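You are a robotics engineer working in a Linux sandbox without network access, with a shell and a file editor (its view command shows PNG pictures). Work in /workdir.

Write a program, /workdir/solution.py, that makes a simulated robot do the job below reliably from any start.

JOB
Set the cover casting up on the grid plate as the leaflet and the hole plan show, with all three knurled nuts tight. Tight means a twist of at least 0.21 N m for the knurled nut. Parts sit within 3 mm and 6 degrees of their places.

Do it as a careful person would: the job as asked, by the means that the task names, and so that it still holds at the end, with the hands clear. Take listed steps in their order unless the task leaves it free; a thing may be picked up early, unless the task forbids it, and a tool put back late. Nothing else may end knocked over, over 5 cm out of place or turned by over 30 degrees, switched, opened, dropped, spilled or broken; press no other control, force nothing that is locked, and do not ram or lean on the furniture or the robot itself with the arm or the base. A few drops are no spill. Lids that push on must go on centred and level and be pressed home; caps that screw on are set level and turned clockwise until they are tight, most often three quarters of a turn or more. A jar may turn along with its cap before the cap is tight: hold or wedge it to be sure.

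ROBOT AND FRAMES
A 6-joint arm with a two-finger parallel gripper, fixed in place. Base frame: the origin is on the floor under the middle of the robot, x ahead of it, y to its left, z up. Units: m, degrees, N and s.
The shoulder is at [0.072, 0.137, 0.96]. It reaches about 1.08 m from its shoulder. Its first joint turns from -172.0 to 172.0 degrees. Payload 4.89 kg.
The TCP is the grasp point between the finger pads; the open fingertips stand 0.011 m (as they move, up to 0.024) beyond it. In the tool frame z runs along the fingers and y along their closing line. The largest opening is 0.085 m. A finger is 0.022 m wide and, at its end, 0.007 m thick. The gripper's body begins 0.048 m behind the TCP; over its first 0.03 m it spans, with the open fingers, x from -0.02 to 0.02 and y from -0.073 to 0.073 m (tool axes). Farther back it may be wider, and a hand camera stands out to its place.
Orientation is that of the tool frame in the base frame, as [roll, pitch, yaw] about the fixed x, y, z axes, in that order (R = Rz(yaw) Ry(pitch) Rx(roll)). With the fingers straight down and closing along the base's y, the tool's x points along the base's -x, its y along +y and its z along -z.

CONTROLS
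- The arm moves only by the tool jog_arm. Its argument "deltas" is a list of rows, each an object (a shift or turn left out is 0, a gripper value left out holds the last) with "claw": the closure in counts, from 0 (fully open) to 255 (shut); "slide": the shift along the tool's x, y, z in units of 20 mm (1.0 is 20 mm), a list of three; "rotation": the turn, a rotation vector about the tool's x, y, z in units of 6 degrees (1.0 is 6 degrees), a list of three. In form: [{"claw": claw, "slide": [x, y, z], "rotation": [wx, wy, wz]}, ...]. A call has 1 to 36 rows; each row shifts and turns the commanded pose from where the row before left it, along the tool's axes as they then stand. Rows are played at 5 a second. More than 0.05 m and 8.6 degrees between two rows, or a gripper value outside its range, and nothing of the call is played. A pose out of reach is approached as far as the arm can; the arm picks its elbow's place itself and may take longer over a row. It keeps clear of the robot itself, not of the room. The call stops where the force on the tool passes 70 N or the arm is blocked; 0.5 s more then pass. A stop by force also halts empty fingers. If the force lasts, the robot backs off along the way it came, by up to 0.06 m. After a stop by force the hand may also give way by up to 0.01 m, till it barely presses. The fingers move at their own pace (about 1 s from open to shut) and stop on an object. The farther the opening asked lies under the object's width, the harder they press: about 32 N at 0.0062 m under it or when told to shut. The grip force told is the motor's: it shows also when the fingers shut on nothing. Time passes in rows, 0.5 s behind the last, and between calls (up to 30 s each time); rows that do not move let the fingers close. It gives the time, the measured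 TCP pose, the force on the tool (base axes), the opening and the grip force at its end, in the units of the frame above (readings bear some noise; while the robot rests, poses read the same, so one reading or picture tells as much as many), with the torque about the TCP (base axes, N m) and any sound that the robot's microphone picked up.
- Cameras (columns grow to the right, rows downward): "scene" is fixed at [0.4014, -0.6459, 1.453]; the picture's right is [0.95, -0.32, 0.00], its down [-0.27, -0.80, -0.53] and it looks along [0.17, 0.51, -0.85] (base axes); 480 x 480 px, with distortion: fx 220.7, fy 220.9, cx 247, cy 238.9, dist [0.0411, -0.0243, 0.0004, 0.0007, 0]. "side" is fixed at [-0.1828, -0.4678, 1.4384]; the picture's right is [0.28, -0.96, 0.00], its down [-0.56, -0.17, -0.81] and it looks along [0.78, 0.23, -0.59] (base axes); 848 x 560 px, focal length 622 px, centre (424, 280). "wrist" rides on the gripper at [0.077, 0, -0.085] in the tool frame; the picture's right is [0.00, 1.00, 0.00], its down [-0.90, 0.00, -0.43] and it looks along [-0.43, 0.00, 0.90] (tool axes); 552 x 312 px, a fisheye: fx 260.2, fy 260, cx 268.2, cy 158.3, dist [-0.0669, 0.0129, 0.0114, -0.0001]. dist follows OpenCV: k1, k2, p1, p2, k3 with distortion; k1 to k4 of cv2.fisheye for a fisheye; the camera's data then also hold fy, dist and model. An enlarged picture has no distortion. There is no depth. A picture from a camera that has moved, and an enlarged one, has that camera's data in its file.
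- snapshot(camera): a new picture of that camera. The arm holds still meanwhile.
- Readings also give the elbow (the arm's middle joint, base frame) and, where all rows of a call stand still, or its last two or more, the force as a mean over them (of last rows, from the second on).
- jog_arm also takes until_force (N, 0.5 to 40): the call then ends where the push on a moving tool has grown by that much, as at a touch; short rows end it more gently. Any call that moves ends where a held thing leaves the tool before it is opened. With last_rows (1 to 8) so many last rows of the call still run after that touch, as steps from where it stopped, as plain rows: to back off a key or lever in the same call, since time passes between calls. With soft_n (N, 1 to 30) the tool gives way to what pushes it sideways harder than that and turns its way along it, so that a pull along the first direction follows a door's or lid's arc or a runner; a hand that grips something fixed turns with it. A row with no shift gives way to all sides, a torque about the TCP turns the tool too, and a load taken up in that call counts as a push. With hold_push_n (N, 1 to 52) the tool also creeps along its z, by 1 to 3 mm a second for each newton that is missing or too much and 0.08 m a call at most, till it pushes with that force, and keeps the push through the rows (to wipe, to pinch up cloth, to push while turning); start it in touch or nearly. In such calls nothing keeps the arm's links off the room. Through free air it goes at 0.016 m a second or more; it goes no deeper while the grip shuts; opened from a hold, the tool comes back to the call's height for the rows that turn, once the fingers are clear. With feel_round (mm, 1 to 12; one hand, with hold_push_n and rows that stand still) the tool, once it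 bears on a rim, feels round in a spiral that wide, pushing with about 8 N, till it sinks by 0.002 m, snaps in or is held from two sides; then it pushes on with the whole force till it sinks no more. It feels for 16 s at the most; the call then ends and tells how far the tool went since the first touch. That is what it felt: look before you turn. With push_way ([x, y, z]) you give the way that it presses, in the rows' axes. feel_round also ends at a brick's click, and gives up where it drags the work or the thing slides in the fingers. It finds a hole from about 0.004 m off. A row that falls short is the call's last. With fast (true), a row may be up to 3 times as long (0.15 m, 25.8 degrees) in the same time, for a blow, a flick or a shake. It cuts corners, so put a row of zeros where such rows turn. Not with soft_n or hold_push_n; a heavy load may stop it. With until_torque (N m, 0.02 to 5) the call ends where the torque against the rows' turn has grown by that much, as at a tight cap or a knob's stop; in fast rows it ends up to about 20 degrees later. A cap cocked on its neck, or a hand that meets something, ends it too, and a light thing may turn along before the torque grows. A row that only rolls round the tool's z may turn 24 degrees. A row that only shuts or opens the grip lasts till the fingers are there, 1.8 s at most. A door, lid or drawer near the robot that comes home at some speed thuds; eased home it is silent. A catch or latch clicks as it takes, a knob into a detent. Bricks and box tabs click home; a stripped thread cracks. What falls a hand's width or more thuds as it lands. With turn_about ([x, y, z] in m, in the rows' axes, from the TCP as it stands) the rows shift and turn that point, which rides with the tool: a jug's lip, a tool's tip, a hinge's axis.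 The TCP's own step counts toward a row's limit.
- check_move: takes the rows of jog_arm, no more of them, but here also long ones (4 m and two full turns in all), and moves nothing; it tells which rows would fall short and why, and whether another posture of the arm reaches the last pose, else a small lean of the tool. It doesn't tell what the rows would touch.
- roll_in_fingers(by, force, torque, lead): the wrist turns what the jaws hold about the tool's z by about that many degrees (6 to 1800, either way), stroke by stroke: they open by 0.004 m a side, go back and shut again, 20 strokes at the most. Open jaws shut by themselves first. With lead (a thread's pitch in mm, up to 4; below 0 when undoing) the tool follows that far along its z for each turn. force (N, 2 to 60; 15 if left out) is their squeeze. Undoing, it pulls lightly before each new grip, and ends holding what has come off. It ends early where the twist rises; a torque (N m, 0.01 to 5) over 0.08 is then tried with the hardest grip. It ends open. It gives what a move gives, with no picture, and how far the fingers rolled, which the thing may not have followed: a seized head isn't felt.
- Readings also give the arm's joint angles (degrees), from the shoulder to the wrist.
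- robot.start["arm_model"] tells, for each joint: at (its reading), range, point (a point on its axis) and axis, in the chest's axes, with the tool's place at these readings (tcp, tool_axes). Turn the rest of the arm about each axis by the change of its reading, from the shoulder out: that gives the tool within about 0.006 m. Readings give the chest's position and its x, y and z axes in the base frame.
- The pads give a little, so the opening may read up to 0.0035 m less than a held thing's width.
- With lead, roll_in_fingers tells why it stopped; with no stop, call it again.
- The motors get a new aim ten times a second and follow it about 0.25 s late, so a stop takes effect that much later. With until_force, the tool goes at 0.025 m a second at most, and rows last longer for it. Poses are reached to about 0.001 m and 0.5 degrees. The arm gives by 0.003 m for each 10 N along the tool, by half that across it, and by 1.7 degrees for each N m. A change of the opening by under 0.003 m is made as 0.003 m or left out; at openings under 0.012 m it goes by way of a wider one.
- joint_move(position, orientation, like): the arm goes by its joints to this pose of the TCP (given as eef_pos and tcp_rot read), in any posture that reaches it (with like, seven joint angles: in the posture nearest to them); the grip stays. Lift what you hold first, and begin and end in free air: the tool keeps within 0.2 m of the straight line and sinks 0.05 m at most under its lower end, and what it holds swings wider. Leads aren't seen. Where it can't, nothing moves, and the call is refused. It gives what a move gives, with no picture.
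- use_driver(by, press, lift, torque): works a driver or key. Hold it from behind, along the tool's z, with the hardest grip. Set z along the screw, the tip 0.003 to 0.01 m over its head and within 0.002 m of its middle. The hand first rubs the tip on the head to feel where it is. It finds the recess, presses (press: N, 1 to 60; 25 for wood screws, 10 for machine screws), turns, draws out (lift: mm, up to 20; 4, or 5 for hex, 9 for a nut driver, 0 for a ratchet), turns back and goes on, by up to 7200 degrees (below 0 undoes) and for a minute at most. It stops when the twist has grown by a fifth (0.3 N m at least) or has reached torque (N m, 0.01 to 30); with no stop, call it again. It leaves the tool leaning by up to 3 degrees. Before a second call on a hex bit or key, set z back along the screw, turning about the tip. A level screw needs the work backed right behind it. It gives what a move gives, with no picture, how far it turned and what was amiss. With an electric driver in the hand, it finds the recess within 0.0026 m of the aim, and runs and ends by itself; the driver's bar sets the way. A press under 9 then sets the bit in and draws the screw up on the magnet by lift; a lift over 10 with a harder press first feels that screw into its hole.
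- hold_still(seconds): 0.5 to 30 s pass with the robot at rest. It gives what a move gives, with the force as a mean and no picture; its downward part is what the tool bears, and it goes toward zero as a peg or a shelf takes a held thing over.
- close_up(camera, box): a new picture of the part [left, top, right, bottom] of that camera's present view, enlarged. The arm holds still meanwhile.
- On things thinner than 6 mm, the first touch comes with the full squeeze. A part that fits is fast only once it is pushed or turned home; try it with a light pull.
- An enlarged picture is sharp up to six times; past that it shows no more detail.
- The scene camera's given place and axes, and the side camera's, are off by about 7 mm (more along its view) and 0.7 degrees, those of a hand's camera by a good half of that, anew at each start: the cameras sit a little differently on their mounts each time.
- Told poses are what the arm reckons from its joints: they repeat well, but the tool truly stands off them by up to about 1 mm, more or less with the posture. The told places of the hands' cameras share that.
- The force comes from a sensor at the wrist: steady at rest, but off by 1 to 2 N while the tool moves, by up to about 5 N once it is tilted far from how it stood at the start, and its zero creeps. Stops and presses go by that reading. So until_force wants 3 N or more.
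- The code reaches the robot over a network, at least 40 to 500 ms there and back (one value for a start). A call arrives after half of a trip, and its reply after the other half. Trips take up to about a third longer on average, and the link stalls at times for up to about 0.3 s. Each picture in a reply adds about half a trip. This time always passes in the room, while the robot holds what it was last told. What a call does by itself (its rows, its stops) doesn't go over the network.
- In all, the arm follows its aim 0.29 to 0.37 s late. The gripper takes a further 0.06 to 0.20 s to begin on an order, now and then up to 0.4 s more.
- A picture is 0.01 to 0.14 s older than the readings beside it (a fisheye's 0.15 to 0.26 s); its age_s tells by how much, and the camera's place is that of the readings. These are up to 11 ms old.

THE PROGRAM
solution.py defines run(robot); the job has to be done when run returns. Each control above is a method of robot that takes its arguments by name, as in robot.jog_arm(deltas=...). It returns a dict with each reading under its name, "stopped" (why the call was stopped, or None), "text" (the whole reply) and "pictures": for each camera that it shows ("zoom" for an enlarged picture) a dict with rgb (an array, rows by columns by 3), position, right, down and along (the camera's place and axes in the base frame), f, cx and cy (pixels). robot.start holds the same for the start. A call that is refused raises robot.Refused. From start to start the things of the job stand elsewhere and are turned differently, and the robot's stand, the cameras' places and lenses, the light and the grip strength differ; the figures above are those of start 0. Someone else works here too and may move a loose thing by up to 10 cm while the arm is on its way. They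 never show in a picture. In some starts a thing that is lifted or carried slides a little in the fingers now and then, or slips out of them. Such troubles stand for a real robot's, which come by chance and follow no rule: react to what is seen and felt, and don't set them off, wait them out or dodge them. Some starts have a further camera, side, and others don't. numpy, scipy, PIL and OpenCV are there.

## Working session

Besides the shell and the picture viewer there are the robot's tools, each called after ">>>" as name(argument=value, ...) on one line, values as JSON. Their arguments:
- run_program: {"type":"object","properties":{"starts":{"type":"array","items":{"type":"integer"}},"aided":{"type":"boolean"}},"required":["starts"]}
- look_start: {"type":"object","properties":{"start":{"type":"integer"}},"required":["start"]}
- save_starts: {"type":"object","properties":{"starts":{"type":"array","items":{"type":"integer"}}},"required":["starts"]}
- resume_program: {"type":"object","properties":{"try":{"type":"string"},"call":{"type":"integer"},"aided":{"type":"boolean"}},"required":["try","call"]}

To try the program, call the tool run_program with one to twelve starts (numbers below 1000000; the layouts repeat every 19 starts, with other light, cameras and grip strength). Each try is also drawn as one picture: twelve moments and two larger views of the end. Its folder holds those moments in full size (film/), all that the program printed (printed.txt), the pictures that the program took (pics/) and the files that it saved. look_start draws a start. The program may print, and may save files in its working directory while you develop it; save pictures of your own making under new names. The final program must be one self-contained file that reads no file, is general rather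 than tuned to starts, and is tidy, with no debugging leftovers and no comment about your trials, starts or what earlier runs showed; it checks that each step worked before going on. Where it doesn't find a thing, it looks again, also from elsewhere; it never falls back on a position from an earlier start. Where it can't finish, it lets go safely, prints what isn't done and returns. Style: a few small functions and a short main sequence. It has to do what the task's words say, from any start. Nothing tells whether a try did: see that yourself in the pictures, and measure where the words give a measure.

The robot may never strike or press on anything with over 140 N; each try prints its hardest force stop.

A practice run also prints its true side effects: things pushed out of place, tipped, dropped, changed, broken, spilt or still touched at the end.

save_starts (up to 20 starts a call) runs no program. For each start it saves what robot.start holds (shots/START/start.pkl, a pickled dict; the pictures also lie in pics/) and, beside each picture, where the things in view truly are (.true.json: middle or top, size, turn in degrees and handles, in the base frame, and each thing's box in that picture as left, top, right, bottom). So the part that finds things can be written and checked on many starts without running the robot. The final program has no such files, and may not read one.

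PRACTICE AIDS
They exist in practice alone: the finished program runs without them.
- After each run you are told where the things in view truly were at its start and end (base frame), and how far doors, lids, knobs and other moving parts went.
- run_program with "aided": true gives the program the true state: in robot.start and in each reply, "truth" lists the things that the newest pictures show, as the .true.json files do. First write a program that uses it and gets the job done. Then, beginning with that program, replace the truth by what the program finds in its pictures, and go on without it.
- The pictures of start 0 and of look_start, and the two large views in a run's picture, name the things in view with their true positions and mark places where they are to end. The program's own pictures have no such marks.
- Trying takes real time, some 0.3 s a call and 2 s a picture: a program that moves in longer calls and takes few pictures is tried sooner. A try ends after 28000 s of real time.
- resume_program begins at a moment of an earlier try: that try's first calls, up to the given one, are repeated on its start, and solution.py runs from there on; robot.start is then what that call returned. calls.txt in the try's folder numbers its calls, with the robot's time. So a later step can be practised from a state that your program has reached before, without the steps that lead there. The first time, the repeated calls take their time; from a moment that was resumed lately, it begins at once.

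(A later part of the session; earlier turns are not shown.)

```bash
cd /workdir/dev; cat p7_bench.py p8_grips.py
```

```text
# ---------------------------------------------------------------- what stands on the bench

FURNITURE = {"sheet": 1, "plan": 1, "rack": 1, "holder": 1}
PARTS = {"casting": 1, "washer": 3, "clamp": 3, "nut": 3, "heel": 3, "dowel": 2, "ball": 1, "button": 3}
COUNTS = {**FURNITURE, **PARTS}
SEARCHES = (*FURNITURE, "casting", "washer", "clamp", "nut dowel", "heel", "ball", "button")
CARDS = ("sheet", "plan")
PEGS = ("button", "dowel", "heel", "ball")
ROUND = PEGS + ("washer", "nut")
BROAD = ("plate", "rack", "casting", "clamp")

# The ways up in which a part may rest. Tipped, a round part lies on its side and a clamp stands on its heel.
UPRIGHT, TIPPED, ON_HEAD, ON_LEFT, ON_RIGHT = range(5)
STANCES = [np.eye(4), turn(y=-90), turn(y=180), turn(x=-90), turn(x=90)]


def stance_of(kind, pose):
    x, y, z = pose[2, :3]
    up = (np.hypot(x, y), 0, z) if kind in ROUND else (x, y, z)
    return np.argmax([attitude[2, :3] @ up for attitude in STANCES])


def righted(kind, stance):
    """The stance into which a part has to be turned next, or None if it can be set in its place from this one."""
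    if stance == UPRIGHT or (stance == TIPPED and kind in PEGS):
        return None
    return UPRIGHT if stance == TIPPED else TIPPED


@dataclass(eq=False)
class Thing:
    kind: str
    pose: np.ndarray
    loose: bool = False

    @property
    def shape(self):
        return SHAPES[self.kind]

    @property
    def middle(self):
        return apply(self.pose, self.shape.middle)

    @property
    def stance(self):
        return stance_of(self.kind, self.pose)

    @property
    def upset(self):
        return righted(self.kind, self.stance) is not None

    @property
    def solids(self):
        return [apply(self.pose, piece) for piece in self.shape.solids]

    @property
    def skin(self):
        return apply(self.pose, self.shape.skin)

    def depth_of(self, points):
        """How deep the deepest of the points lies inside this thing; below 0 if all are outside."""
        local = apply(inverse(self.pose), points[np.linalg.norm(points - self.middle, axis=1) < self.shape.radius])
        return max(-(local @ faces[:, :3].T + faces[:, 3]).max(1).min(initial=1) for faces in self.shape.faces)


def rest_attitudes(kind):
    """The ways in which a thing may lie on a level face, as far as they differ in outline."""
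    if kind in ROUND:
        on_head = [STANCES[ON_HEAD]] * (kind in ("button", "nut"))
        return [STANCES[UPRIGHT], *on_head] + [turn(z=yaw) @ STANCES[TIPPED] for yaw in range(0, 360, 20)]
    yaws = range(-40, 41, 5) if kind in CARDS else range(0, 90 if kind == "casting" else 180, 10)
    stances = (UPRIGHT, ON_LEFT, TIPPED) if kind == "clamp" else (UPRIGHT,)
    return [turn(z=yaw) @ STANCES[stance] for stance, yaw in product(stances, yaws)]


def resting(kind, attitude, point, floor):
    """The pose of a thing of that attitude that rests on that floor with its middle over the point."""
    shape = SHAPES[kind]
    lowest = apply(attitude, shape.corners)[:, 2].min()
    return shift(*(point - apply(attitude, shape.middle))[:2], floor - lowest) @ attitude


def has_room(thing, others):
    return all(other.depth_of(thing.skin) < 3 * MM for other in others)


def propped(kind, pose, others):
    """The pose of a long part with one end raised as far as the things under it require."""
    shape = SHAPES[kind]
    hinge = np.cross(pose[:3, np.ptp(shape.corners, axis=0).argmax()], UP)
    middle, floor = apply(pose, shape.middle), apply(pose, shape.corners)[:, 2].min()
    inclines = sorted(range(-40, 41, 5), key=abs) if kind in PEGS + ("clamp",) and hinge @ hinge > 0.5 else []
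    poses = (resting(kind, turn(*hinge * incline) @ pose, middle, floor) for incline in inclines)
    return next((pose for pose in poses if has_room(Thing(kind, pose), others)), pose)


def refit(kind, pose, views):
    """Fits a resting thing to the views, leaving it only the freedom that it has."""
    if kind in CARDS:
        return fit(SHAPES[kind], pose, views, (20, 20, 0.1, 0.1, 0.1, 5), 12 * MM)
    if (kind in ROUND and stance_of(kind, pose) == TIPPED) or angle(abs(pose[2, :3]), abs(pose[2, :3]).round()) > 3:
        return fit(SHAPES[kind], pose, views, (5, 5, 1.5 if len(views) > 1 else 0.3, 3, 3, 10))
    return fit(SHAPES[kind], pose, views, (5, 5, 0.3, 0.1, 0.1, 0.1 if kind in ROUND else 8))


def fit_held(kind, pose, view, pitches):
    """Fits a part in the fingers: as it was thought to sit, unless it is seen much better slid down or pitched."""
    shape, pads = SHAPES[kind], view.hand @ shift(z=0.01)
    slack = (1.2, 1, 1, 0.5, 1.2, 0.1 if kind in ROUND else 1, 0.3, 0.3, 0.6)
    guesses = [pose] + [raised(pose, -drop * MM) for drop in (3, 6, 9)]
    guesses += [pads @ turn(y=pitch) @ inverse(pads) @ pose for pitch in pitches]
    fits = [fit(shape, guess, [view], slack, axes=view.hand) for guess in guesses]
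    moves = [(apply(found, shape.middle) - apply(guess, shape.middle)) @ view.hand[:3, [0, 2]] / MM
             for guess, (found, _) in zip(guesses, fits)]
    merits = [quality - 0.02 * move @ move - 0.08 * (guess is not pose) for guess, (_, quality), move in zip(guesses, fits, moves)]
    return fits[np.argmax(merits)]


def right_way_round(kind, pose, views, may_be_over):
    """Fits a thing that was matched by its outline; the holes and the nose tell which way round it lies."""
    middle = shift(*SHAPES[kind].middle)
    ways = {"casting": UP * [[90], [180], [270]], "clamp": 180 * np.eye(3)}.get(kind, [])
    doubt = {ON_HEAD: 0.03 if may_be_over else 1} if kind == "clamp" else {}
    poses = [pose] + [pose @ middle @ turn(*way) @ inverse(middle) for way in ways]
    fits = [refit(kind, pose, views) for pose in poses if pose[2, 0] > -0.8]
    return max(fits, key=lambda result: result[1] - doubt.get(stance_of(kind, result[0]), 0))


class Bench:
    """The things that have been found, and the search for the others."""

    def __init__(self, plate, eye):
        self.plate, self.height, self.eye = plate, plate[2, 3] - PLATE_HEIGHT, eye
        self.things = [Thing("plate", plate)]
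        self.failures = []   # tool poses at which something went wrong
        self.lost = None     # the kind of part that may have fallen
        self.top = self.grid = None

    def note_screens(self):
        self.eye.screens = [thing for thing in self.things if not thing.loose and thing.kind in BROAD]

    def supports(self, point):
        """The heights of the faces that may carry a thing at this point."""
        skin = np.vstack([thing.skin for thing in self.things if not thing.loose and thing.kind not in CARDS])
        tops = skin[np.linalg.norm((skin - point)[:, :2], axis=1) < 6 * MM, 2]
        return {self.height, tops.max(initial=self.height)}

    def besides(self, thing):
        return [other for other in self.things if other is not thing]

    def unexplained(self, view, colour):
        """How much each pixel has that colour, though no known thing accounts for it."""
        known = [thing for thing in self.things if thing.shape.colour == colour or thing.kind in CARDS]
        return view.colours[colour] * (1 - view.cover([solid for thing in known for solid in thing.solids]))

    def mosaic(self, views, images, height):
        """The images laid over each other on a plane at that height over the bench, and its points."""
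        grid = level_grid(raised(self.plate, height - PLATE_HEIGHT), 2 * MM, 320, 150)
        total, seen = 0, 0
        for view, image in zip(views, images):
            pixels = view.project(grid)
            total, seen = total + sample(image * view.clear, pixels), seen + sample(view.clear, pixels)
        return total / np.maximum(seen, 1), grid

    def find_top(self, views):
        """Marks the bench's top, as far as the views show its wood."""
        wood, self.grid = self.mosaic(views, [view.colours["wood"] for view in views], 0)
        points = cv2.findNonZero(cv2.erode(np.uint8(wood > 0.6), np.ones((9, 9))))
        self.top = cv2.fillConvexPoly(np.zeros(wood.shape, np.uint8), cv2.convexHull(points), 1)

    def is_over_top(self, point):
        return np.linalg.norm((self.grid[self.top > 0] - point)[:, :2], axis=1).min() < 2 * MM

    def seeds(self, kind, views, images):
        """Places on the bench where the images show a patch that may be such a thing."""
        if kind in CARDS:
            return apply(self.plate, [(x, 0.28, 0) for x in (-0.3, -0.1, 0.1, 0.3)])
        likeness, grid = self.mosaic(views, images, 15 * MM)
        width = np.ptp(SHAPES[kind].corners, axis=0)[:2].min() / (2 * MM)
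        likeness = cv2.GaussianBlur(likeness * self.top, None, width / 3.5)
        window = np.ones((int(SHAPES[kind].radius / (3 * MM)) | 1,) * 2)
        peaks = (likeness == cv2.dilate(likeness, window)) & (likeness > 0.2)
        return grid[peaks][np.argsort(-likeness[peaks])[:12]]

    def candidates(self, kind, seed, views, images):
        """The likeliest ways in which such a thing may lie near the seed, each with the quality of its fit."""
        shape = SHAPES[kind]
        cell = np.clip(shape.radius / 18, 2 * MM, 10 * MM)
        span = {"sheet": 10, "plan": 10, "clamp": 14, "holder": 14}.get(kind, 5)
        floors = self.supports(seed) if kind in PARTS else [self.height]
        matches = [match(shape, resting(kind, self.plate @ attitude, seed, floor), views, images, cell, span)
                   for attitude, floor in product(rest_attitudes(kind), floors)]
        matches.sort(key=lambda result: -result[0])
        likely = [pose for score, pose in matches if score > max(0.2, 0.5 * matches[0][0])]
        likely = [pose for stance in range(len(STANCES)) for pose in [p for p in likely if stance_of(kind, p) == stance][:2]]
        others = [thing for thing in self.things if thing.kind != kind]
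        fits = [right_way_round(kind, propped(kind, pose, others), views, kind == self.lost and len(views) > 1) for pose in likely]
        return [(Thing(kind, pose, kind in PARTS), quality) for pose, quality in fits]

    def missing(self, kinds):
        return [kind for kind in kinds if sum(thing.kind == kind for thing in self.things) < COUNTS[kind]]

    def merit(self, thing, quality, views, images):
        """How likely a candidate is, by its fit and by the colour that it would account for."""
        if thing.kind not in CARDS and not (has_room(thing, self.things) and self.is_over_top(thing.middle)):
            return 0
        likeness, _ = match(thing.shape, thing.pose, views, images, np.clip(thing.shape.radius / 25, 1.5 * MM, 10 * MM), 0)
        return quality * likeness * (0.85 if thing.upset else 1)

    def find(self, kinds, views):
        """Adds the missing things of some kinds of one colour, the likeliest first."""
        found = None
        while self.missing(kinds):
            images = [self.unexplained(view, SHAPES[kinds[0]].colour) for view in views]
            found = found or [pair for kind in self.missing(kinds) for seed in self.seeds(kind, views, images)
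                              for pair in self.candidates(kind, seed, views, images)]
            merits = [self.merit(*pair, views, images) if pair[0].kind in self.missing(kinds) else 0 for pair in found]
            if max(merits, default=0) < 0.15:
                return
            self.things.append(found[np.argmax(merits)][0])

    def take_stock(self, views, lost=None):
        """Finds the loose parts anew, and any fixed thing that is still unknown."""
        self.things, self.lost = [thing for thing in self.things if not thing.loose], lost
        self.find_top(views)
        for kinds in SEARCHES:
            self.note_screens()
            self.find(kinds.split(), views)

    def recognise(self, thing, view):
        """Fits a thing anew to a close view; tells whether it lies as was thought. Fails if it is not there."""
        pose, quality = refit(thing.kind, thing.pose, [view])
        rivals = self.candidates(thing.kind, thing.middle, [view], [view.colours[thing.shape.colour]])
        rivals = [(rival.pose, merit) for rival, merit in rivals if merit > quality + 0.1 and has_room(rival, self.besides(thing))]
        pose, quality = max(rivals + [(pose, quality)], key=lambda result: result[1])
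        if quality < 0.45:
            raise Trouble(f"the {thing.kind} is not where it was")
        thing.pose, thought = pose, thing.pose
        return not rivals and alike(pose, thought, 6 * MM, 10)

    def loose(self):
        return [thing for thing in self.things if thing.loose]

    def wanted(self, kind):
        """The loose parts of a kind; while any lie on the plate, only those."""
        parts = [thing for thing in self.loose() if thing.kind == kind]
        return [thing for thing in parts if thing.skin[:, 2].min() > self.plate[2, 3] - 2 * MM] or parts

    def open_spots(self, thing, stance):
        """Poses of that stance for a thing on the roomiest parts of the bench."""
        inland = cv2.distanceTransform(np.pad(self.top, 1), cv2.DIST_L2, 5)[1:-1:5, 1:-1:5].ravel() * 2 * MM
        points = self.grid[::5, ::5].reshape(-1, 3)
        others = np.vstack([other.skin for other in self.besides(thing)])
        room = np.minimum(cKDTree(others[:, :2]).query(points[:, :2])[0], inland - 0.01)
        worth = np.minimum(room, thing.shape.radius + 0.04) - 0.03 * np.linalg.norm(points - self.plate[:3, 3], axis=1)
        for _ in range(4):
            best = worth.argmax()
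            if room[best] > thing.shape.radius + 0.005:
                for yaw in [0] if thing.kind in ROUND and stance != TIPPED else (90, 270, 60, 120, 240, 300, 180, 0, 30, 150, 210, 330):
                    yield resting(thing.kind, self.plate @ turn(z=yaw) @ STANCES[stance], points[best], self.height)
            worth[np.linalg.norm(points - points[best], axis=1) < 0.1] = -1

    def plate_seen(self, view):
        """The plate's pose as this view has it, from the holes that nothing hides."""
        hidden = view.cover([solid for thing in self.things[1:] for solid in thing.solids], 3)
        holes = [hole for hole in SHAPES["plate"].holes if not sample(hidden, view.project(apply(self.plate, hole))).any()]
        return fit(Shape("pale", [], bulk=SHAPES["plate"].bulk, holes=holes), self.plate, [view], (2, 2, 0.2, 0.02, 0.02, 0.1), 3 * MM)


# ---------------------------------------------------------------- choosing grips

PLAY = 7 * MM          # how much wider than a part the fingers open
DRAG = 40 * MM         # how far a hemmed-in part is slid
PEG_BODIES = {"button": (20, 32), "dowel": (18, 28), "heel": (18, 42), "ball": (18, 26)}   # width and top, in mm
RINGS = {"nut": (29, 11, 2.5, -3), "washer": (24, 3.5, 1.2, -4.5)}   # width, middle, and the place of a slanted grip


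@dataclass
class Grip:
    pose: np.ndarray   # of the tool, in the part's frame
    width: float
    cost: float


def pinch(place, yaw, lean, width, cost=0.0, beyond=(0, 0, 0)):
    """A grip with the middle of the fingertips' edge at that place, or beyond it along the tool's axes (mm)."""
    pose = place @ fingers_down(yaw) @ turn(y=lean) @ shift(*np.multiply(beyond, MM)) @ shift(z=-tip_depth(width * MM))
    return Grip(pose, width * MM, cost + abs(lean) / 20)


def over(lowest, lean, x=0):
    """The place for a pinch whose leaning fingertips reach down to that height (mm)."""
    return shift(x * MM, 0, (lowest + 11 * np.sin(np.radians(abs(lean)))) * MM)


def slanted_grips(kind):
    """The grips by which a round part can be taken lying and set down upright."""
    if kind in RINGS:
        width, _, lowest, back = RINGS[kind]
        return [pinch(over(lowest, lean, np.sign(lean) * back), 0, lean, width) for lean in (-45, 45, -38, 38, -55, 55, -15, -25)]
    width, top = PEG_BODIES[kind]
    return [pinch(over(max(top - 24, 14), lean, np.sign(lean) * back), 0, lean, width)
            for size, back in ((35, 2.5), (45, 1), (55, 0)) for lean in (-size, size)]


def upright_grips(kind):
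    """The grips by which a part can be set in its place."""
    if kind in PEGS:
        width, top = PEG_BODIES[kind]
        lows = {15: 0.5, max(top - 20, 15): 0, max(top - 8, 15): 1.5 if top < 40 else 0.5}
        return [pinch(over(low, lean), 0, lean, width, cost) for low, cost in lows.items() for lean in (0, -12, 12, -24, 24)
                if over(low, lean)[2, 3] < (top - 5) * MM] + slanted_grips(kind)
    if kind == "clamp":
        return [pinch(over(2, lean, x), yaw, lean, 22, abs(x) / 20)
                for x, yaw, lean in product((0, -15, 12, -30), (0, 180), (0, -15, 15, -25))]
    if kind == "casting":
        return [pinch(over(14, lean), yaw, lean, 40) for yaw, lean in product((45, 225), (0, -15, 15, -25))]
    return [pinch(over(6, 0), 0, 0, 29)] if kind == "nut" else [pinch(over(1.8, 0), 0, 0, 24)]


def lying_grips(kind):
    """The grips from above on a round part that lies on its side: across it, or by its two ends."""
    width, *places = RINGS[kind][:2] if kind in RINGS else (PEG_BODIES[kind][0], PEG_BODIES[kind][1] - 4, 19, 14)
    length = SHAPES[kind].corners[:, 2].max() / MM
    slants = [(0, 6)] + [(lean, 3) for lean in (0, -20, 20, -35, 35, -50, 50)]
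    across = [pinch(shift(z=along * MM) @ turn(y=-90), yaw, lean, width, 6 - bite, (lean / 10, 0, bite))
              for along, yaw, (lean, bite) in product(places, (0, 180), slants)]
    endwise = [pinch(shift(z=length / 2 * MM) @ turn(y=-90) @ shift(y=side * MM, z=-bite * MM) @ turn(y=tilt),
                     yaw, 0, length, 7 - bite + (abs(side) + abs(tilt)) / 4)
               for side, yaw, (bite, tilt) in product((0, -4, 4, -6.5, 6.5), (90, 270), ((6, 0), (3, 0), (3, -6), (3, 6)))]
    return across + endwise


def clamp_grips():
    """Grips on a clamp that rests on any of its long faces; the most slanted ones can stand it on its heel."""
    faces = [(shift(z=6 * MM) @ turn(x=over_by) @ shift(z=-height / 2 * MM), 34 - height)
             for over_by, height in ((0, 12), (90, 22), (180, 12), (270, 22))]
    slants = (0, 0), (180, 0), (0, -25), (180, -25), (0, 45), (180, -45)
    return [pinch(face @ over(1.5 + abs(roll) * 0.38, lean, x) @ turn(x=roll), yaw, lean, width, abs(x + 12) / 12 + abs(roll) / 4)
            for (face, width), x, (yaw, lean), roll in product(faces, (-12, 0, -26, -42, 22), slants, (0, -10, 10))]


@cache
def all_grips(kind):
    """The grips by which a part can be moved or turned over, however it lies."""
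    grips = upright_grips(kind) + (clamp_grips() if kind == "clamp" else slanted_grips(kind) if kind in RINGS else [])
    if kind in ("button", "nut"):
        mirror = shift(z=(18 if kind == "nut" else 44) * MM) @ turn(y=180)
        grips += [Grip(mirror @ grip.pose, grip.width, grip.cost) for grip in grips]
    return grips + (lying_grips(kind) if kind in ROUND else [])


def tool_poses(kind, pose, grip):
    """The poses of that grip on a part with the fingers level and well down; a round part may be taken from any side."""
    tools = (pose @ turn(z=spin) @ grip.pose for spin in (range(0, 360, 15) if kind in ROUND else [0]))
    return [tool for tool in tools if abs(tool[2, 1]) < 0.2 and tool[2, 2] < -0.5]


class Room:
    """How near the hand comes to what stands on the bench."""

    def __init__(self, arm, bench, without=None):
        self.arm, self.floor, self.failures = arm, bench.height, bench.failures
        points = np.vstack([thing.skin for thing in bench.besides(without)])
        self.points = points[np.argsort(points[:, 2])]
        self.tree = cKDTree(self.points)

    def clearance(self, pose, opening, enough=8 * MM):
        """The least gap, counted up to enough; the bulk of the hand is given a wider berth than the fingers."""
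        if not self.arm.reaches(pose):
            return -1.0
        least = min(enough, self.tree.query(self.arm.posture(pose)[2])[0].min() - 0.085)
        near = self.points[np.sort(self.tree.query_ball_point(apply(pose, [0, 0, -0.07]), 0.15)).astype(int)]
        local = apply(inverse(pose), near)
        for low, high in hand_boxes(opening):
            berth, lowest = 4 * MM * (high[2] < 0), apply(pose, list(product(*zip(low, high))))[:, 2].min()
            above = local[np.searchsorted(near[:, 2], lowest - enough - berth):]
            gaps = np.linalg.norm(np.maximum(np.maximum(low - above, above - high), 0), axis=1)
            least = min(least, gaps.min(initial=1) - berth, lowest - self.floor - berth)
            if least < 0.8 * MM:
                break
        return least

    def best_spin(self, kind, pose, grip):
        """The least costly tool pose for that grip on a part, and its cost."""
        best = np.inf, None
        for tool in filter(self.arm.reaches, tool_poses(kind, pose, grip)):
            cost = abs(self.arm.posture(tool)[1]) / 150 + 3 * sum(alike(tool, failed, 0.01, 25) for failed in self.failures)
            sunk = tool @ shift(z=tip_depth(grip.width) - tip_depth(grip.width + PLAY))
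            gap = self.clearance(sunk, grip.width + PLAY) if cost < best[0] else 0
            way_down = (self.clearance(raised(tool, z * MM), grip.width + PLAY) for z in (2, 4, 30, 110))
            if gap > 0.8 * MM and all(gap > 0.8 * MM for gap in way_down):
                best = min(best, (cost + 6 * MM / gap - 0.75, tool), key=lambda option: option[0])
        return best


@dataclass
class Plan:
    thing: Thing
    grip: Grip
    take: np.ndarray   # the tool's poses
    put: np.ndarray
    cost: float


def plan_move(arm, bench, thing, goal, grips, origin=None):
    """The best grip that leaves room for the hand both at the thing and at its goal, or None."""
    if not has_room(Thing(thing.kind, goal), [other for other in bench.loose() if other is not thing]):
        return None
    room, best = Room(arm, bench, without=thing), None
    for grip in sorted(grips, key=lambda grip: grip.cost):
        if best and best.cost <= grip.cost + 0.5:
            break
        take_cost, take = room.best_spin(thing.kind, thing.pose if origin is None else origin, grip)
        put_cost, put = room.best_spin(thing.kind, goal, grip) if take is not None else (0, None)
        if put is not None and (best is None or grip.cost + take_cost + put_cost < best.cost):
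            best = Plan(thing, grip, take, put, grip.cost + take_cost + put_cost)
    return best


def plan_shift(arm, bench, thing, stance, goal=None, origin=None):
    """A plan to set a thing down in that stance on an open spot, from which it can go on to its goal if it has one."""
    kind, room, onward = thing.kind, Room(arm, bench, without=thing), righted(thing.kind, stance)
    grips = [grip for grip in all_grips(kind) if tool_poses(kind, STANCES[stance], grip)
             and room.best_spin(kind, thing.pose if origin is None else origin, grip)[1] is not None]
    for spot in bench.open_spots(thing, stance) if grips else []:
        plan = plan_move(arm, bench, thing, spot, grips, origin)
        if plan and (goal is None or (plan_move(arm, bench, thing, goal, upright_grips(kind), spot) if onward is None
                                      else plan_shift(arm, bench, thing, onward, None, spot))):
            return plan
    return None


def plan_drag(arm, bench, thing):
    """For a part too hemmed in to grip: where to press the shut fingers on it, and the slide that frees it best."""
    room, skin, options = Room(arm, bench, without=thing), thing.skin, []
    top = skin[skin[:, 2] > skin[:, 2].max() - MM].mean(0)
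    presses = [shift(*top) @ fingers_down(yaw) @ shift(z=-tip_depth(0)) for yaw in range(0, 360, 15)]
    would_roll = thing.kind in ROUND and thing.stance == TIPPED
    for bearing in heading(thing.pose[:3, 2]) + np.arange(0, 360, 180 if would_roll else 45):
        slides = [shift(*turn(z=bearing)[:3, 0] * length) for length in np.linspace(0, DRAG, 5)]
        path = [Thing(thing.kind, slide @ thing.pose) for slide in slides]
        if all(has_room(stage, bench.besides(thing)) for stage in path) and bench.is_over_top(path[-1].middle):
            gaps = [min(room.clearance(move @ press, 0) for move in [shift(z=0.03), *slides]) for press in presses]
            cost = min(grip.cost + room.best_spin(thing.kind, path[-1].pose, grip)[0] for grip in all_grips(thing.kind))
            if max(gaps) > 0.8 * MM and cost < np.inf:
                options.append((cost, presses[np.argmax(gaps)], slides[-1]))
    return min(options, key=lambda option: option[0])[1:] if options else None


def ways_round(arm, bench, kind, goal):
    """For a part that no grip brings to its goal: tries to turn it over, to lay it handily, or to move a neighbour."""
    for wanted in bench.wanted(kind):
        if wanted.upset:
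            yield plan_shift(arm, bench, wanted, righted(kind, wanted.stance), goal)
        yield plan_shift(arm, bench, wanted, wanted.stance, goal)
    places = [thing.middle for thing in bench.wanted(kind)] + [goal[:3, 3]]
    gaps = {thing: cKDTree(thing.skin).query(places)[0].min() for thing in bench.loose() if thing not in bench.wanted(kind)}
    yield from (plan_shift(arm, bench, thing, thing.stance) for thing in sorted(gaps, key=gaps.get) if gaps[thing] < 0.08)
```

```bash
cd /workdir/dev; cat tail.py; cat /tmp/ed.py; ls /workdir /workdir/dev; ls /workdir/tries 2>/dev/null | tail
```

```text
# ======== development wrapper
import pickle, sys, time, traceback
exec(open("/workdir/dev/viz.py").read())
LOG = open("log.txt", "w", buffering=1)
def say(*a): print(*a, file=LOG)
class Rec:
    def __init__(s, robot): s.robot=robot; s.start=robot.start; s.Refused=robot.Refused; s.n=0; s.last=robot.start; s.pics=[]
    def __getattr__(s, name):
        def call(**k):
            r=getattr(s.robot,name)(**k); s.n+=1
            if name=="close_up":
                z=r["pictures"]["zoom"]; z["n"]=s.n; s.pics.append((s.n,z,s.last.get("gripper_width"))); return r
            if name=="check_move": return r
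            s.last=r
            if name=="roll_in_fingers" and "fingers rolled" not in r:
                say("NO KEY",list(r)); r["fingers rolled"]=float(r["text"].split("fingers rolled:")[1].split()[0])
            o={a:b for a,b in k.items() if a!="deltas"}
            say(f"  #{s.n} t={r['t']:.0f} {name} rows={len(k.get('deltas',[]))} {o if o else ''} pos={r['eef_pos']} F={r['wrist_force']} T={r['torque']} w={r['gripper_width']} g={r['grip_force']} stop={r['stopped']}")
            if name!="jog_arm" or "feel_round" in k or "sound" in r["text"].lower(): say("     ",[l for l in r["text"].split("\n") if l.split(":")[0] not in ("t","eef_pos","tcp_rot","wrist_force","mean force","torque","gripper_width","grip_force","joint angles","elbow","chest position","chest axes")])
            return r
        return call
_fit=fit; _View=View.__init__
def _init(self,picture,eye): _View(self,picture,eye); self.n=picture.get("n",0); self.drawn=[]
View.__init__=_init
def fit(shape,pose,views,slack,search=4*MM,axes=np.eye(4)):
    p,q=_fit(shape,pose,views,slack,search,axes)
    if QUIET: return p,q
    if len(views)==1 and JOB and JOB[0].bench is not None and len(JOB[0].bench.things)>1:
        v=views[0]; kind=next((k for k,x in SHAPES.items() if x is shape),"plate"); A=axes[:3,:3]
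        d=(apply(p,shape.middle)-apply(pose,shape.middle))@A*1000; r=rotation_vector(p@inverse(pose))@A
        say(f"  fit #{v.n} {kind} q={q:.2f} d={d.round(1)} r={r.round(1)}")
        FITS.append((v.n,kind,pose,slack,search,axes,p,q,STAGE[0],[(t.kind,t.pose,t.loose) for t in JOB[0].bench.things]))
        v.drawn.append((shape,p)); cv2.imwrite(f"fit{v.n:03d}.jpg",draw(v,v.drawn))
    return p,q
FITS=[]; QUIET=[]; STAGE=[""]
_held=fit_held
def fit_held(kind,pose,v,pitches):
    QUIET.append(1); p,q=_held(kind,pose,v,pitches); QUIET.pop(); shape=SHAPES[kind]; A=v.hand[:3,:3]
    d=(apply(p,shape.middle)-apply(pose,shape.middle))@A*1000; r=rotation_vector(p@inverse(pose))@A
    say(f"  fit #{v.n} {kind} q={q:.2f} d={d.round(1)} r={r.round(1)}")
    FITS.append((v.n,kind,pose,None,None,v.hand,p,q,STAGE[0],[(t.kind,t.pose,t.loose) for t in JOB[0].bench.things]))
    v.drawn.append((shape,p))
    return p,q
_cand=Bench.candidates
def _candidate(self,kind,seed,views,images):
    QUIET.append(1); r=_cand(self,kind,seed,views,images); QUIET.pop()
    if len(views)==1: say("  rivals",[(int(t.stance),round(float(q),2)) for t,q in r])
    return r
Bench.candidates=_candidate
JOB=[]; _job=Job.__init__
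def _jinit(self,robot): _job(self,robot); JOB.append(self)
Job.__init__=_jinit
def _trace(cls,name,show):
    f=getattr(cls,name)
    def g(self,*a,**k):
        say(name,show(self,*a,**k)); STAGE[0]=name
        try: return f(self,*a,**k)
        except Trouble as e: say("  TROUBLE in",name,":",e); raise
    setattr(cls,name,g)
def _rel(p): return np.round(apply(inverse(JOB[0].bench.plate),p)*1000)
_trace(Job,"pick",lambda s,p,*a,**k:f"{p.thing.kind} at {_rel(p.thing.middle)} cost {p.cost:.1f} lean {angle(p.take[:3,2],-UP):.0f}/{angle(p.put[:3,2],-UP):.0f}")
_trace(Job,"line_up",lambda s,p,*a,**k:f"to {_rel((p.put@inverse(p.grip.pose))[:3,3])}")
_trace(Job,"seat",lambda s,h,*a,**k:f"home {h[:3,3].round(4)}")
_trace(Job,"screw_down",lambda s,h,*a,**k:f"home {h[:3,3].round(4)}")
_trace(Job,"put_down",lambda s,h,*a,**k:f"at {_rel(h[:3,3])}")
_trace(Job,"drag_free",lambda s,*a,**k:f"{a}")
_trace(Job,"is_home",lambda s,*a,**k:"")
_trace(Job,"free_hand",lambda s,*a,**k:"")
_trace(Job,"install",lambda s,*a,**k:f"======== {a}")
_print=print
def print(*a,**k):
    _print(*a,**k)
    if "file" not in k: _print("PRINT",*a,file=LOG)
_match=match
def match(shape,pose,views,images,cell,span):
    sc,p=_match(shape,pose,views,images,cell,span)
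    if len(views)==1 and not QUIET: say(f"  match {sc:.2f} d={((p-pose)[:2,3]*1000).round()}")
    return sc,p
_stock=Bench.take_stock
def _take(self,views,*a,**k):
    _stock(self,views,*a,**k)
    say("stock:"," ".join(f"{t.kind}{_rel(t.middle)[:2]}{['','L','HEAD','LEFT','RIGHT'][t.stance]}" for t in self.things if t.loose or t.kind in FURNITURE))
    tile([draw(v,[(t.kind,t.pose) for t in self.things]) for v in views],3,f"stock{views[0].n:03d}.jpg")
Bench.take_stock=_take
_run=run
def AFTER(job): pass
def run(robot):
    rec=Rec(robot)
    try: _run(rec); AFTER(JOB[0])
    except Exception: say(traceback.format_exc()); print(traceback.format_exc()[-600:])
    j=JOB[0]
    pickle.dump(dict(pics=rec.pics,fits=FITS,start={k:v for k,v in robot.start.items() if k!="pictures"},wrist=robot.start["pictures"]["wrist"],
        correction=j.eye.correction,balance=j.eye.balance,things=[(t.kind,t.pose,t.loose) for t in j.bench.things] if j.bench else None),open("log.pkl","wb"))
def sub(f,a,b,n=1):
    f="/workdir/dev/"+f; s=open(f).read(); assert s.count(a)>=1,(f,a); open(f,"w").write(s.replace(a,b) if n==0 else s.replace(a,b,n))
/workdir:
dev
dev_008
dev_009
dev_013
dev_018
pics
runs
shots
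solution.py
start0
v

/workdir/dev:
__pycache__
base0.py
build.py
cal0.npy
cal0.py
data.py
dims.py
p1_geometry.py
p2_shapes.py
p3_arm.py
p4_view.py
p5_fit.py
p6_plate.py
p7_bench.py
p8_grips.py
p9_job.py
rect.py
rep.py
t_8.py
t_dbg.py
t_dims2.py
t_dims3.py
t_dims4.py
t_flip.py
t_fp.py
t_g.py
t_h2.py
t_h3.py
t_hand.py
t_home.py
t_inhand.py
t_mc.py
t_plan.py
t_s2.py
t_survey.py
t_way.py
t_weak.py
t_where.py
tail.py
viz.py
x_drop.py
x_go.py
x_go2.py
x_hover.py
x_resume.py
x_t.py
x_tight.py
```

```bash
cd /workdir; ls runs | tail -30; ls v | tail -50
```

```text
016_start16
017_start12
018_start1
018_start10
018_start11
018_start13
018_start14
018_start15
018_start17
018_start3
018_start4
018_start6
018_start7
018_start8
019_start6
020_start15
021_start21
021_start24
021_start28
021_start31
021_start35
021_start37
022_start21
022_start24
022_start28
022_start31
022_start35
022_start37
023_start21
024_start35
a.jpg
a.png
all.png
b.png
s0.jpg
s0.png
s1.png
s10.png
s11.png
s12.jpg
s12.png
s13.png
s14.png
s15.png
s16.jpg
s16.png
s17.png
s18.png
s2.jpg
s2.png
s3.png
s4.png
s5.png
s6.png
s7.png
s8.png
s9.png
scene0.png
scene1.png
side0.png
sides1.png
sides2.png
```

```bash
cd /workdir/dev; awk 'length>120 {print FILENAME": "FNR": "length}' p*.py; cat rep.py; cat x_tight.py
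```

```text
p2_shapes.py: 108: 138
p2_shapes.py: 117: 125
p2_shapes.py: 118: 127
p2_shapes.py: 119: 130
p3_arm.py: 91: 125
p3_arm.py: 118: 127
p5_fit.py: 57: 126
p5_fit.py: 127: 123
p5_fit.py: 133: 126
p6_plate.py: 54: 126
p7_bench.py: 117: 131
p7_bench.py: 197: 125
p7_bench.py: 199: 131
p7_bench.py: 209: 123
p7_bench.py: 236: 131
p7_bench.py: 261: 136
p7_bench.py: 268: 123
p7_bench.py: 269: 135
p8_grips.py: 33: 130
p8_grips.py: 44: 124
p8_grips.py: 63: 123
p8_grips.py: 72: 130
p8_grips.py: 87: 121
p8_grips.py: 121: 124
p8_grips.py: 191: 124
p8_grips.py: 192: 122
p9_job.py: 75: 127
p9_job.py: 76: 132
p9_job.py: 128: 122
p9_job.py: 136: 125
p9_job.py: 171: 123
p9_job.py: 190: 130
p9_job.py: 220: 124
p9_job.py: 232: 121
import sys,glob,re
for d in sorted(glob.glob(f"/workdir/runs/{sys.argv[1]}_start*"),key=lambda p:int(p.split("start")[1])):
    L=open(d+"/log.txt").read().split("\n"); t=[re.search(r" t=(\d+)",l) for l in L]; t=[int(m.group(1)) for m in t if m]
    last=None; ev=[]
    for l in L:
        m=re.match(r"  #(\d+)",l)
        if m: last=m.group(1)
        if l.startswith("PRINT"): ev.append(f"#{last} {l[6:150]}")
        if l.startswith("put_down"): ev.append(f"#{last} {l}")
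        if "feel_round" in l and m: ev.append(f"#{last} FEEL")
        if "Error" in l: ev.append(l)
        m2=re.match(r"  fit #(\d+) (\w+) q=([\d.]+) d=\[(.*?)\] r=\[(.*?)\]",l)
        if m2:
            dd=[float(x) for x in m2.group(4).split()]; rr=[float(x) for x in m2.group(5).split()]
            if (float(m2.group(3))<0.55 and m2.group(2)!="plate") or max(map(abs,dd))>3 or max(map(abs,rr))>5: ev.append(f"fit#{m2.group(1)} {m2.group(2)} q{m2.group(3)} {dd} {rr}")
    print(d.split("/")[-1],f"t={t[-1]}"); [print("    ",e) for e in ev]

def AFTER(job):
    arm=job.arm
    for nut in [t for t in job.bench.things if t.kind=="nut" and not t.loose]:
        grip=upright_grips("nut")[0]; tool=Room(arm,job.bench,without=nut).best_spin("nut",nut.pose,grip)[1]
        job.travel(raised(tool,0.04),0.036); arm.feel_to(tool,5,4*MM); arm.set_opening(0); a=arm.pose; t0=arm.reading["torque"][2]; out=[]
        for _ in range(8):
            arm.jog([{"rotation":[0,0,0.6/6]}]+PAUSE); tq=arm.reading["torque"][2]-t0
            out.append((round(float(rotation_vector(inverse(a)@arm.pose)[2]),1),round(tq,2)))
            if abs(tq)>0.26: break
        print("twist test",out); job.let_go(0.029)
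```

```bash
cd /workdir; cp -r dev dev_024; ls start0/pics; ls runs | head -20; ls runs/001_start0/pics 2>/dev/null | head -20; ls runs/002_start0/pics 2>/dev/null | head
```

```text
000_scene.json
000_scene.png
000_side.json
000_side.png
000_wrist.json
000_wrist.png
002_start0
003_start8
004_start0
005_start1
005_start2
005_start3
005_start8
006_start0
006_start1
006_start10
006_start13
006_start15
006_start18
006_start2
006_start3
006_start5
006_start7
006_start8
007_start18
007_start5
000_scene.json
000_scene.png
000_side.json
000_side.png
000_wrist.json
000_wrist.png
001_zoom.json
001_zoom.png
002_zoom.json
002_zoom.png
```

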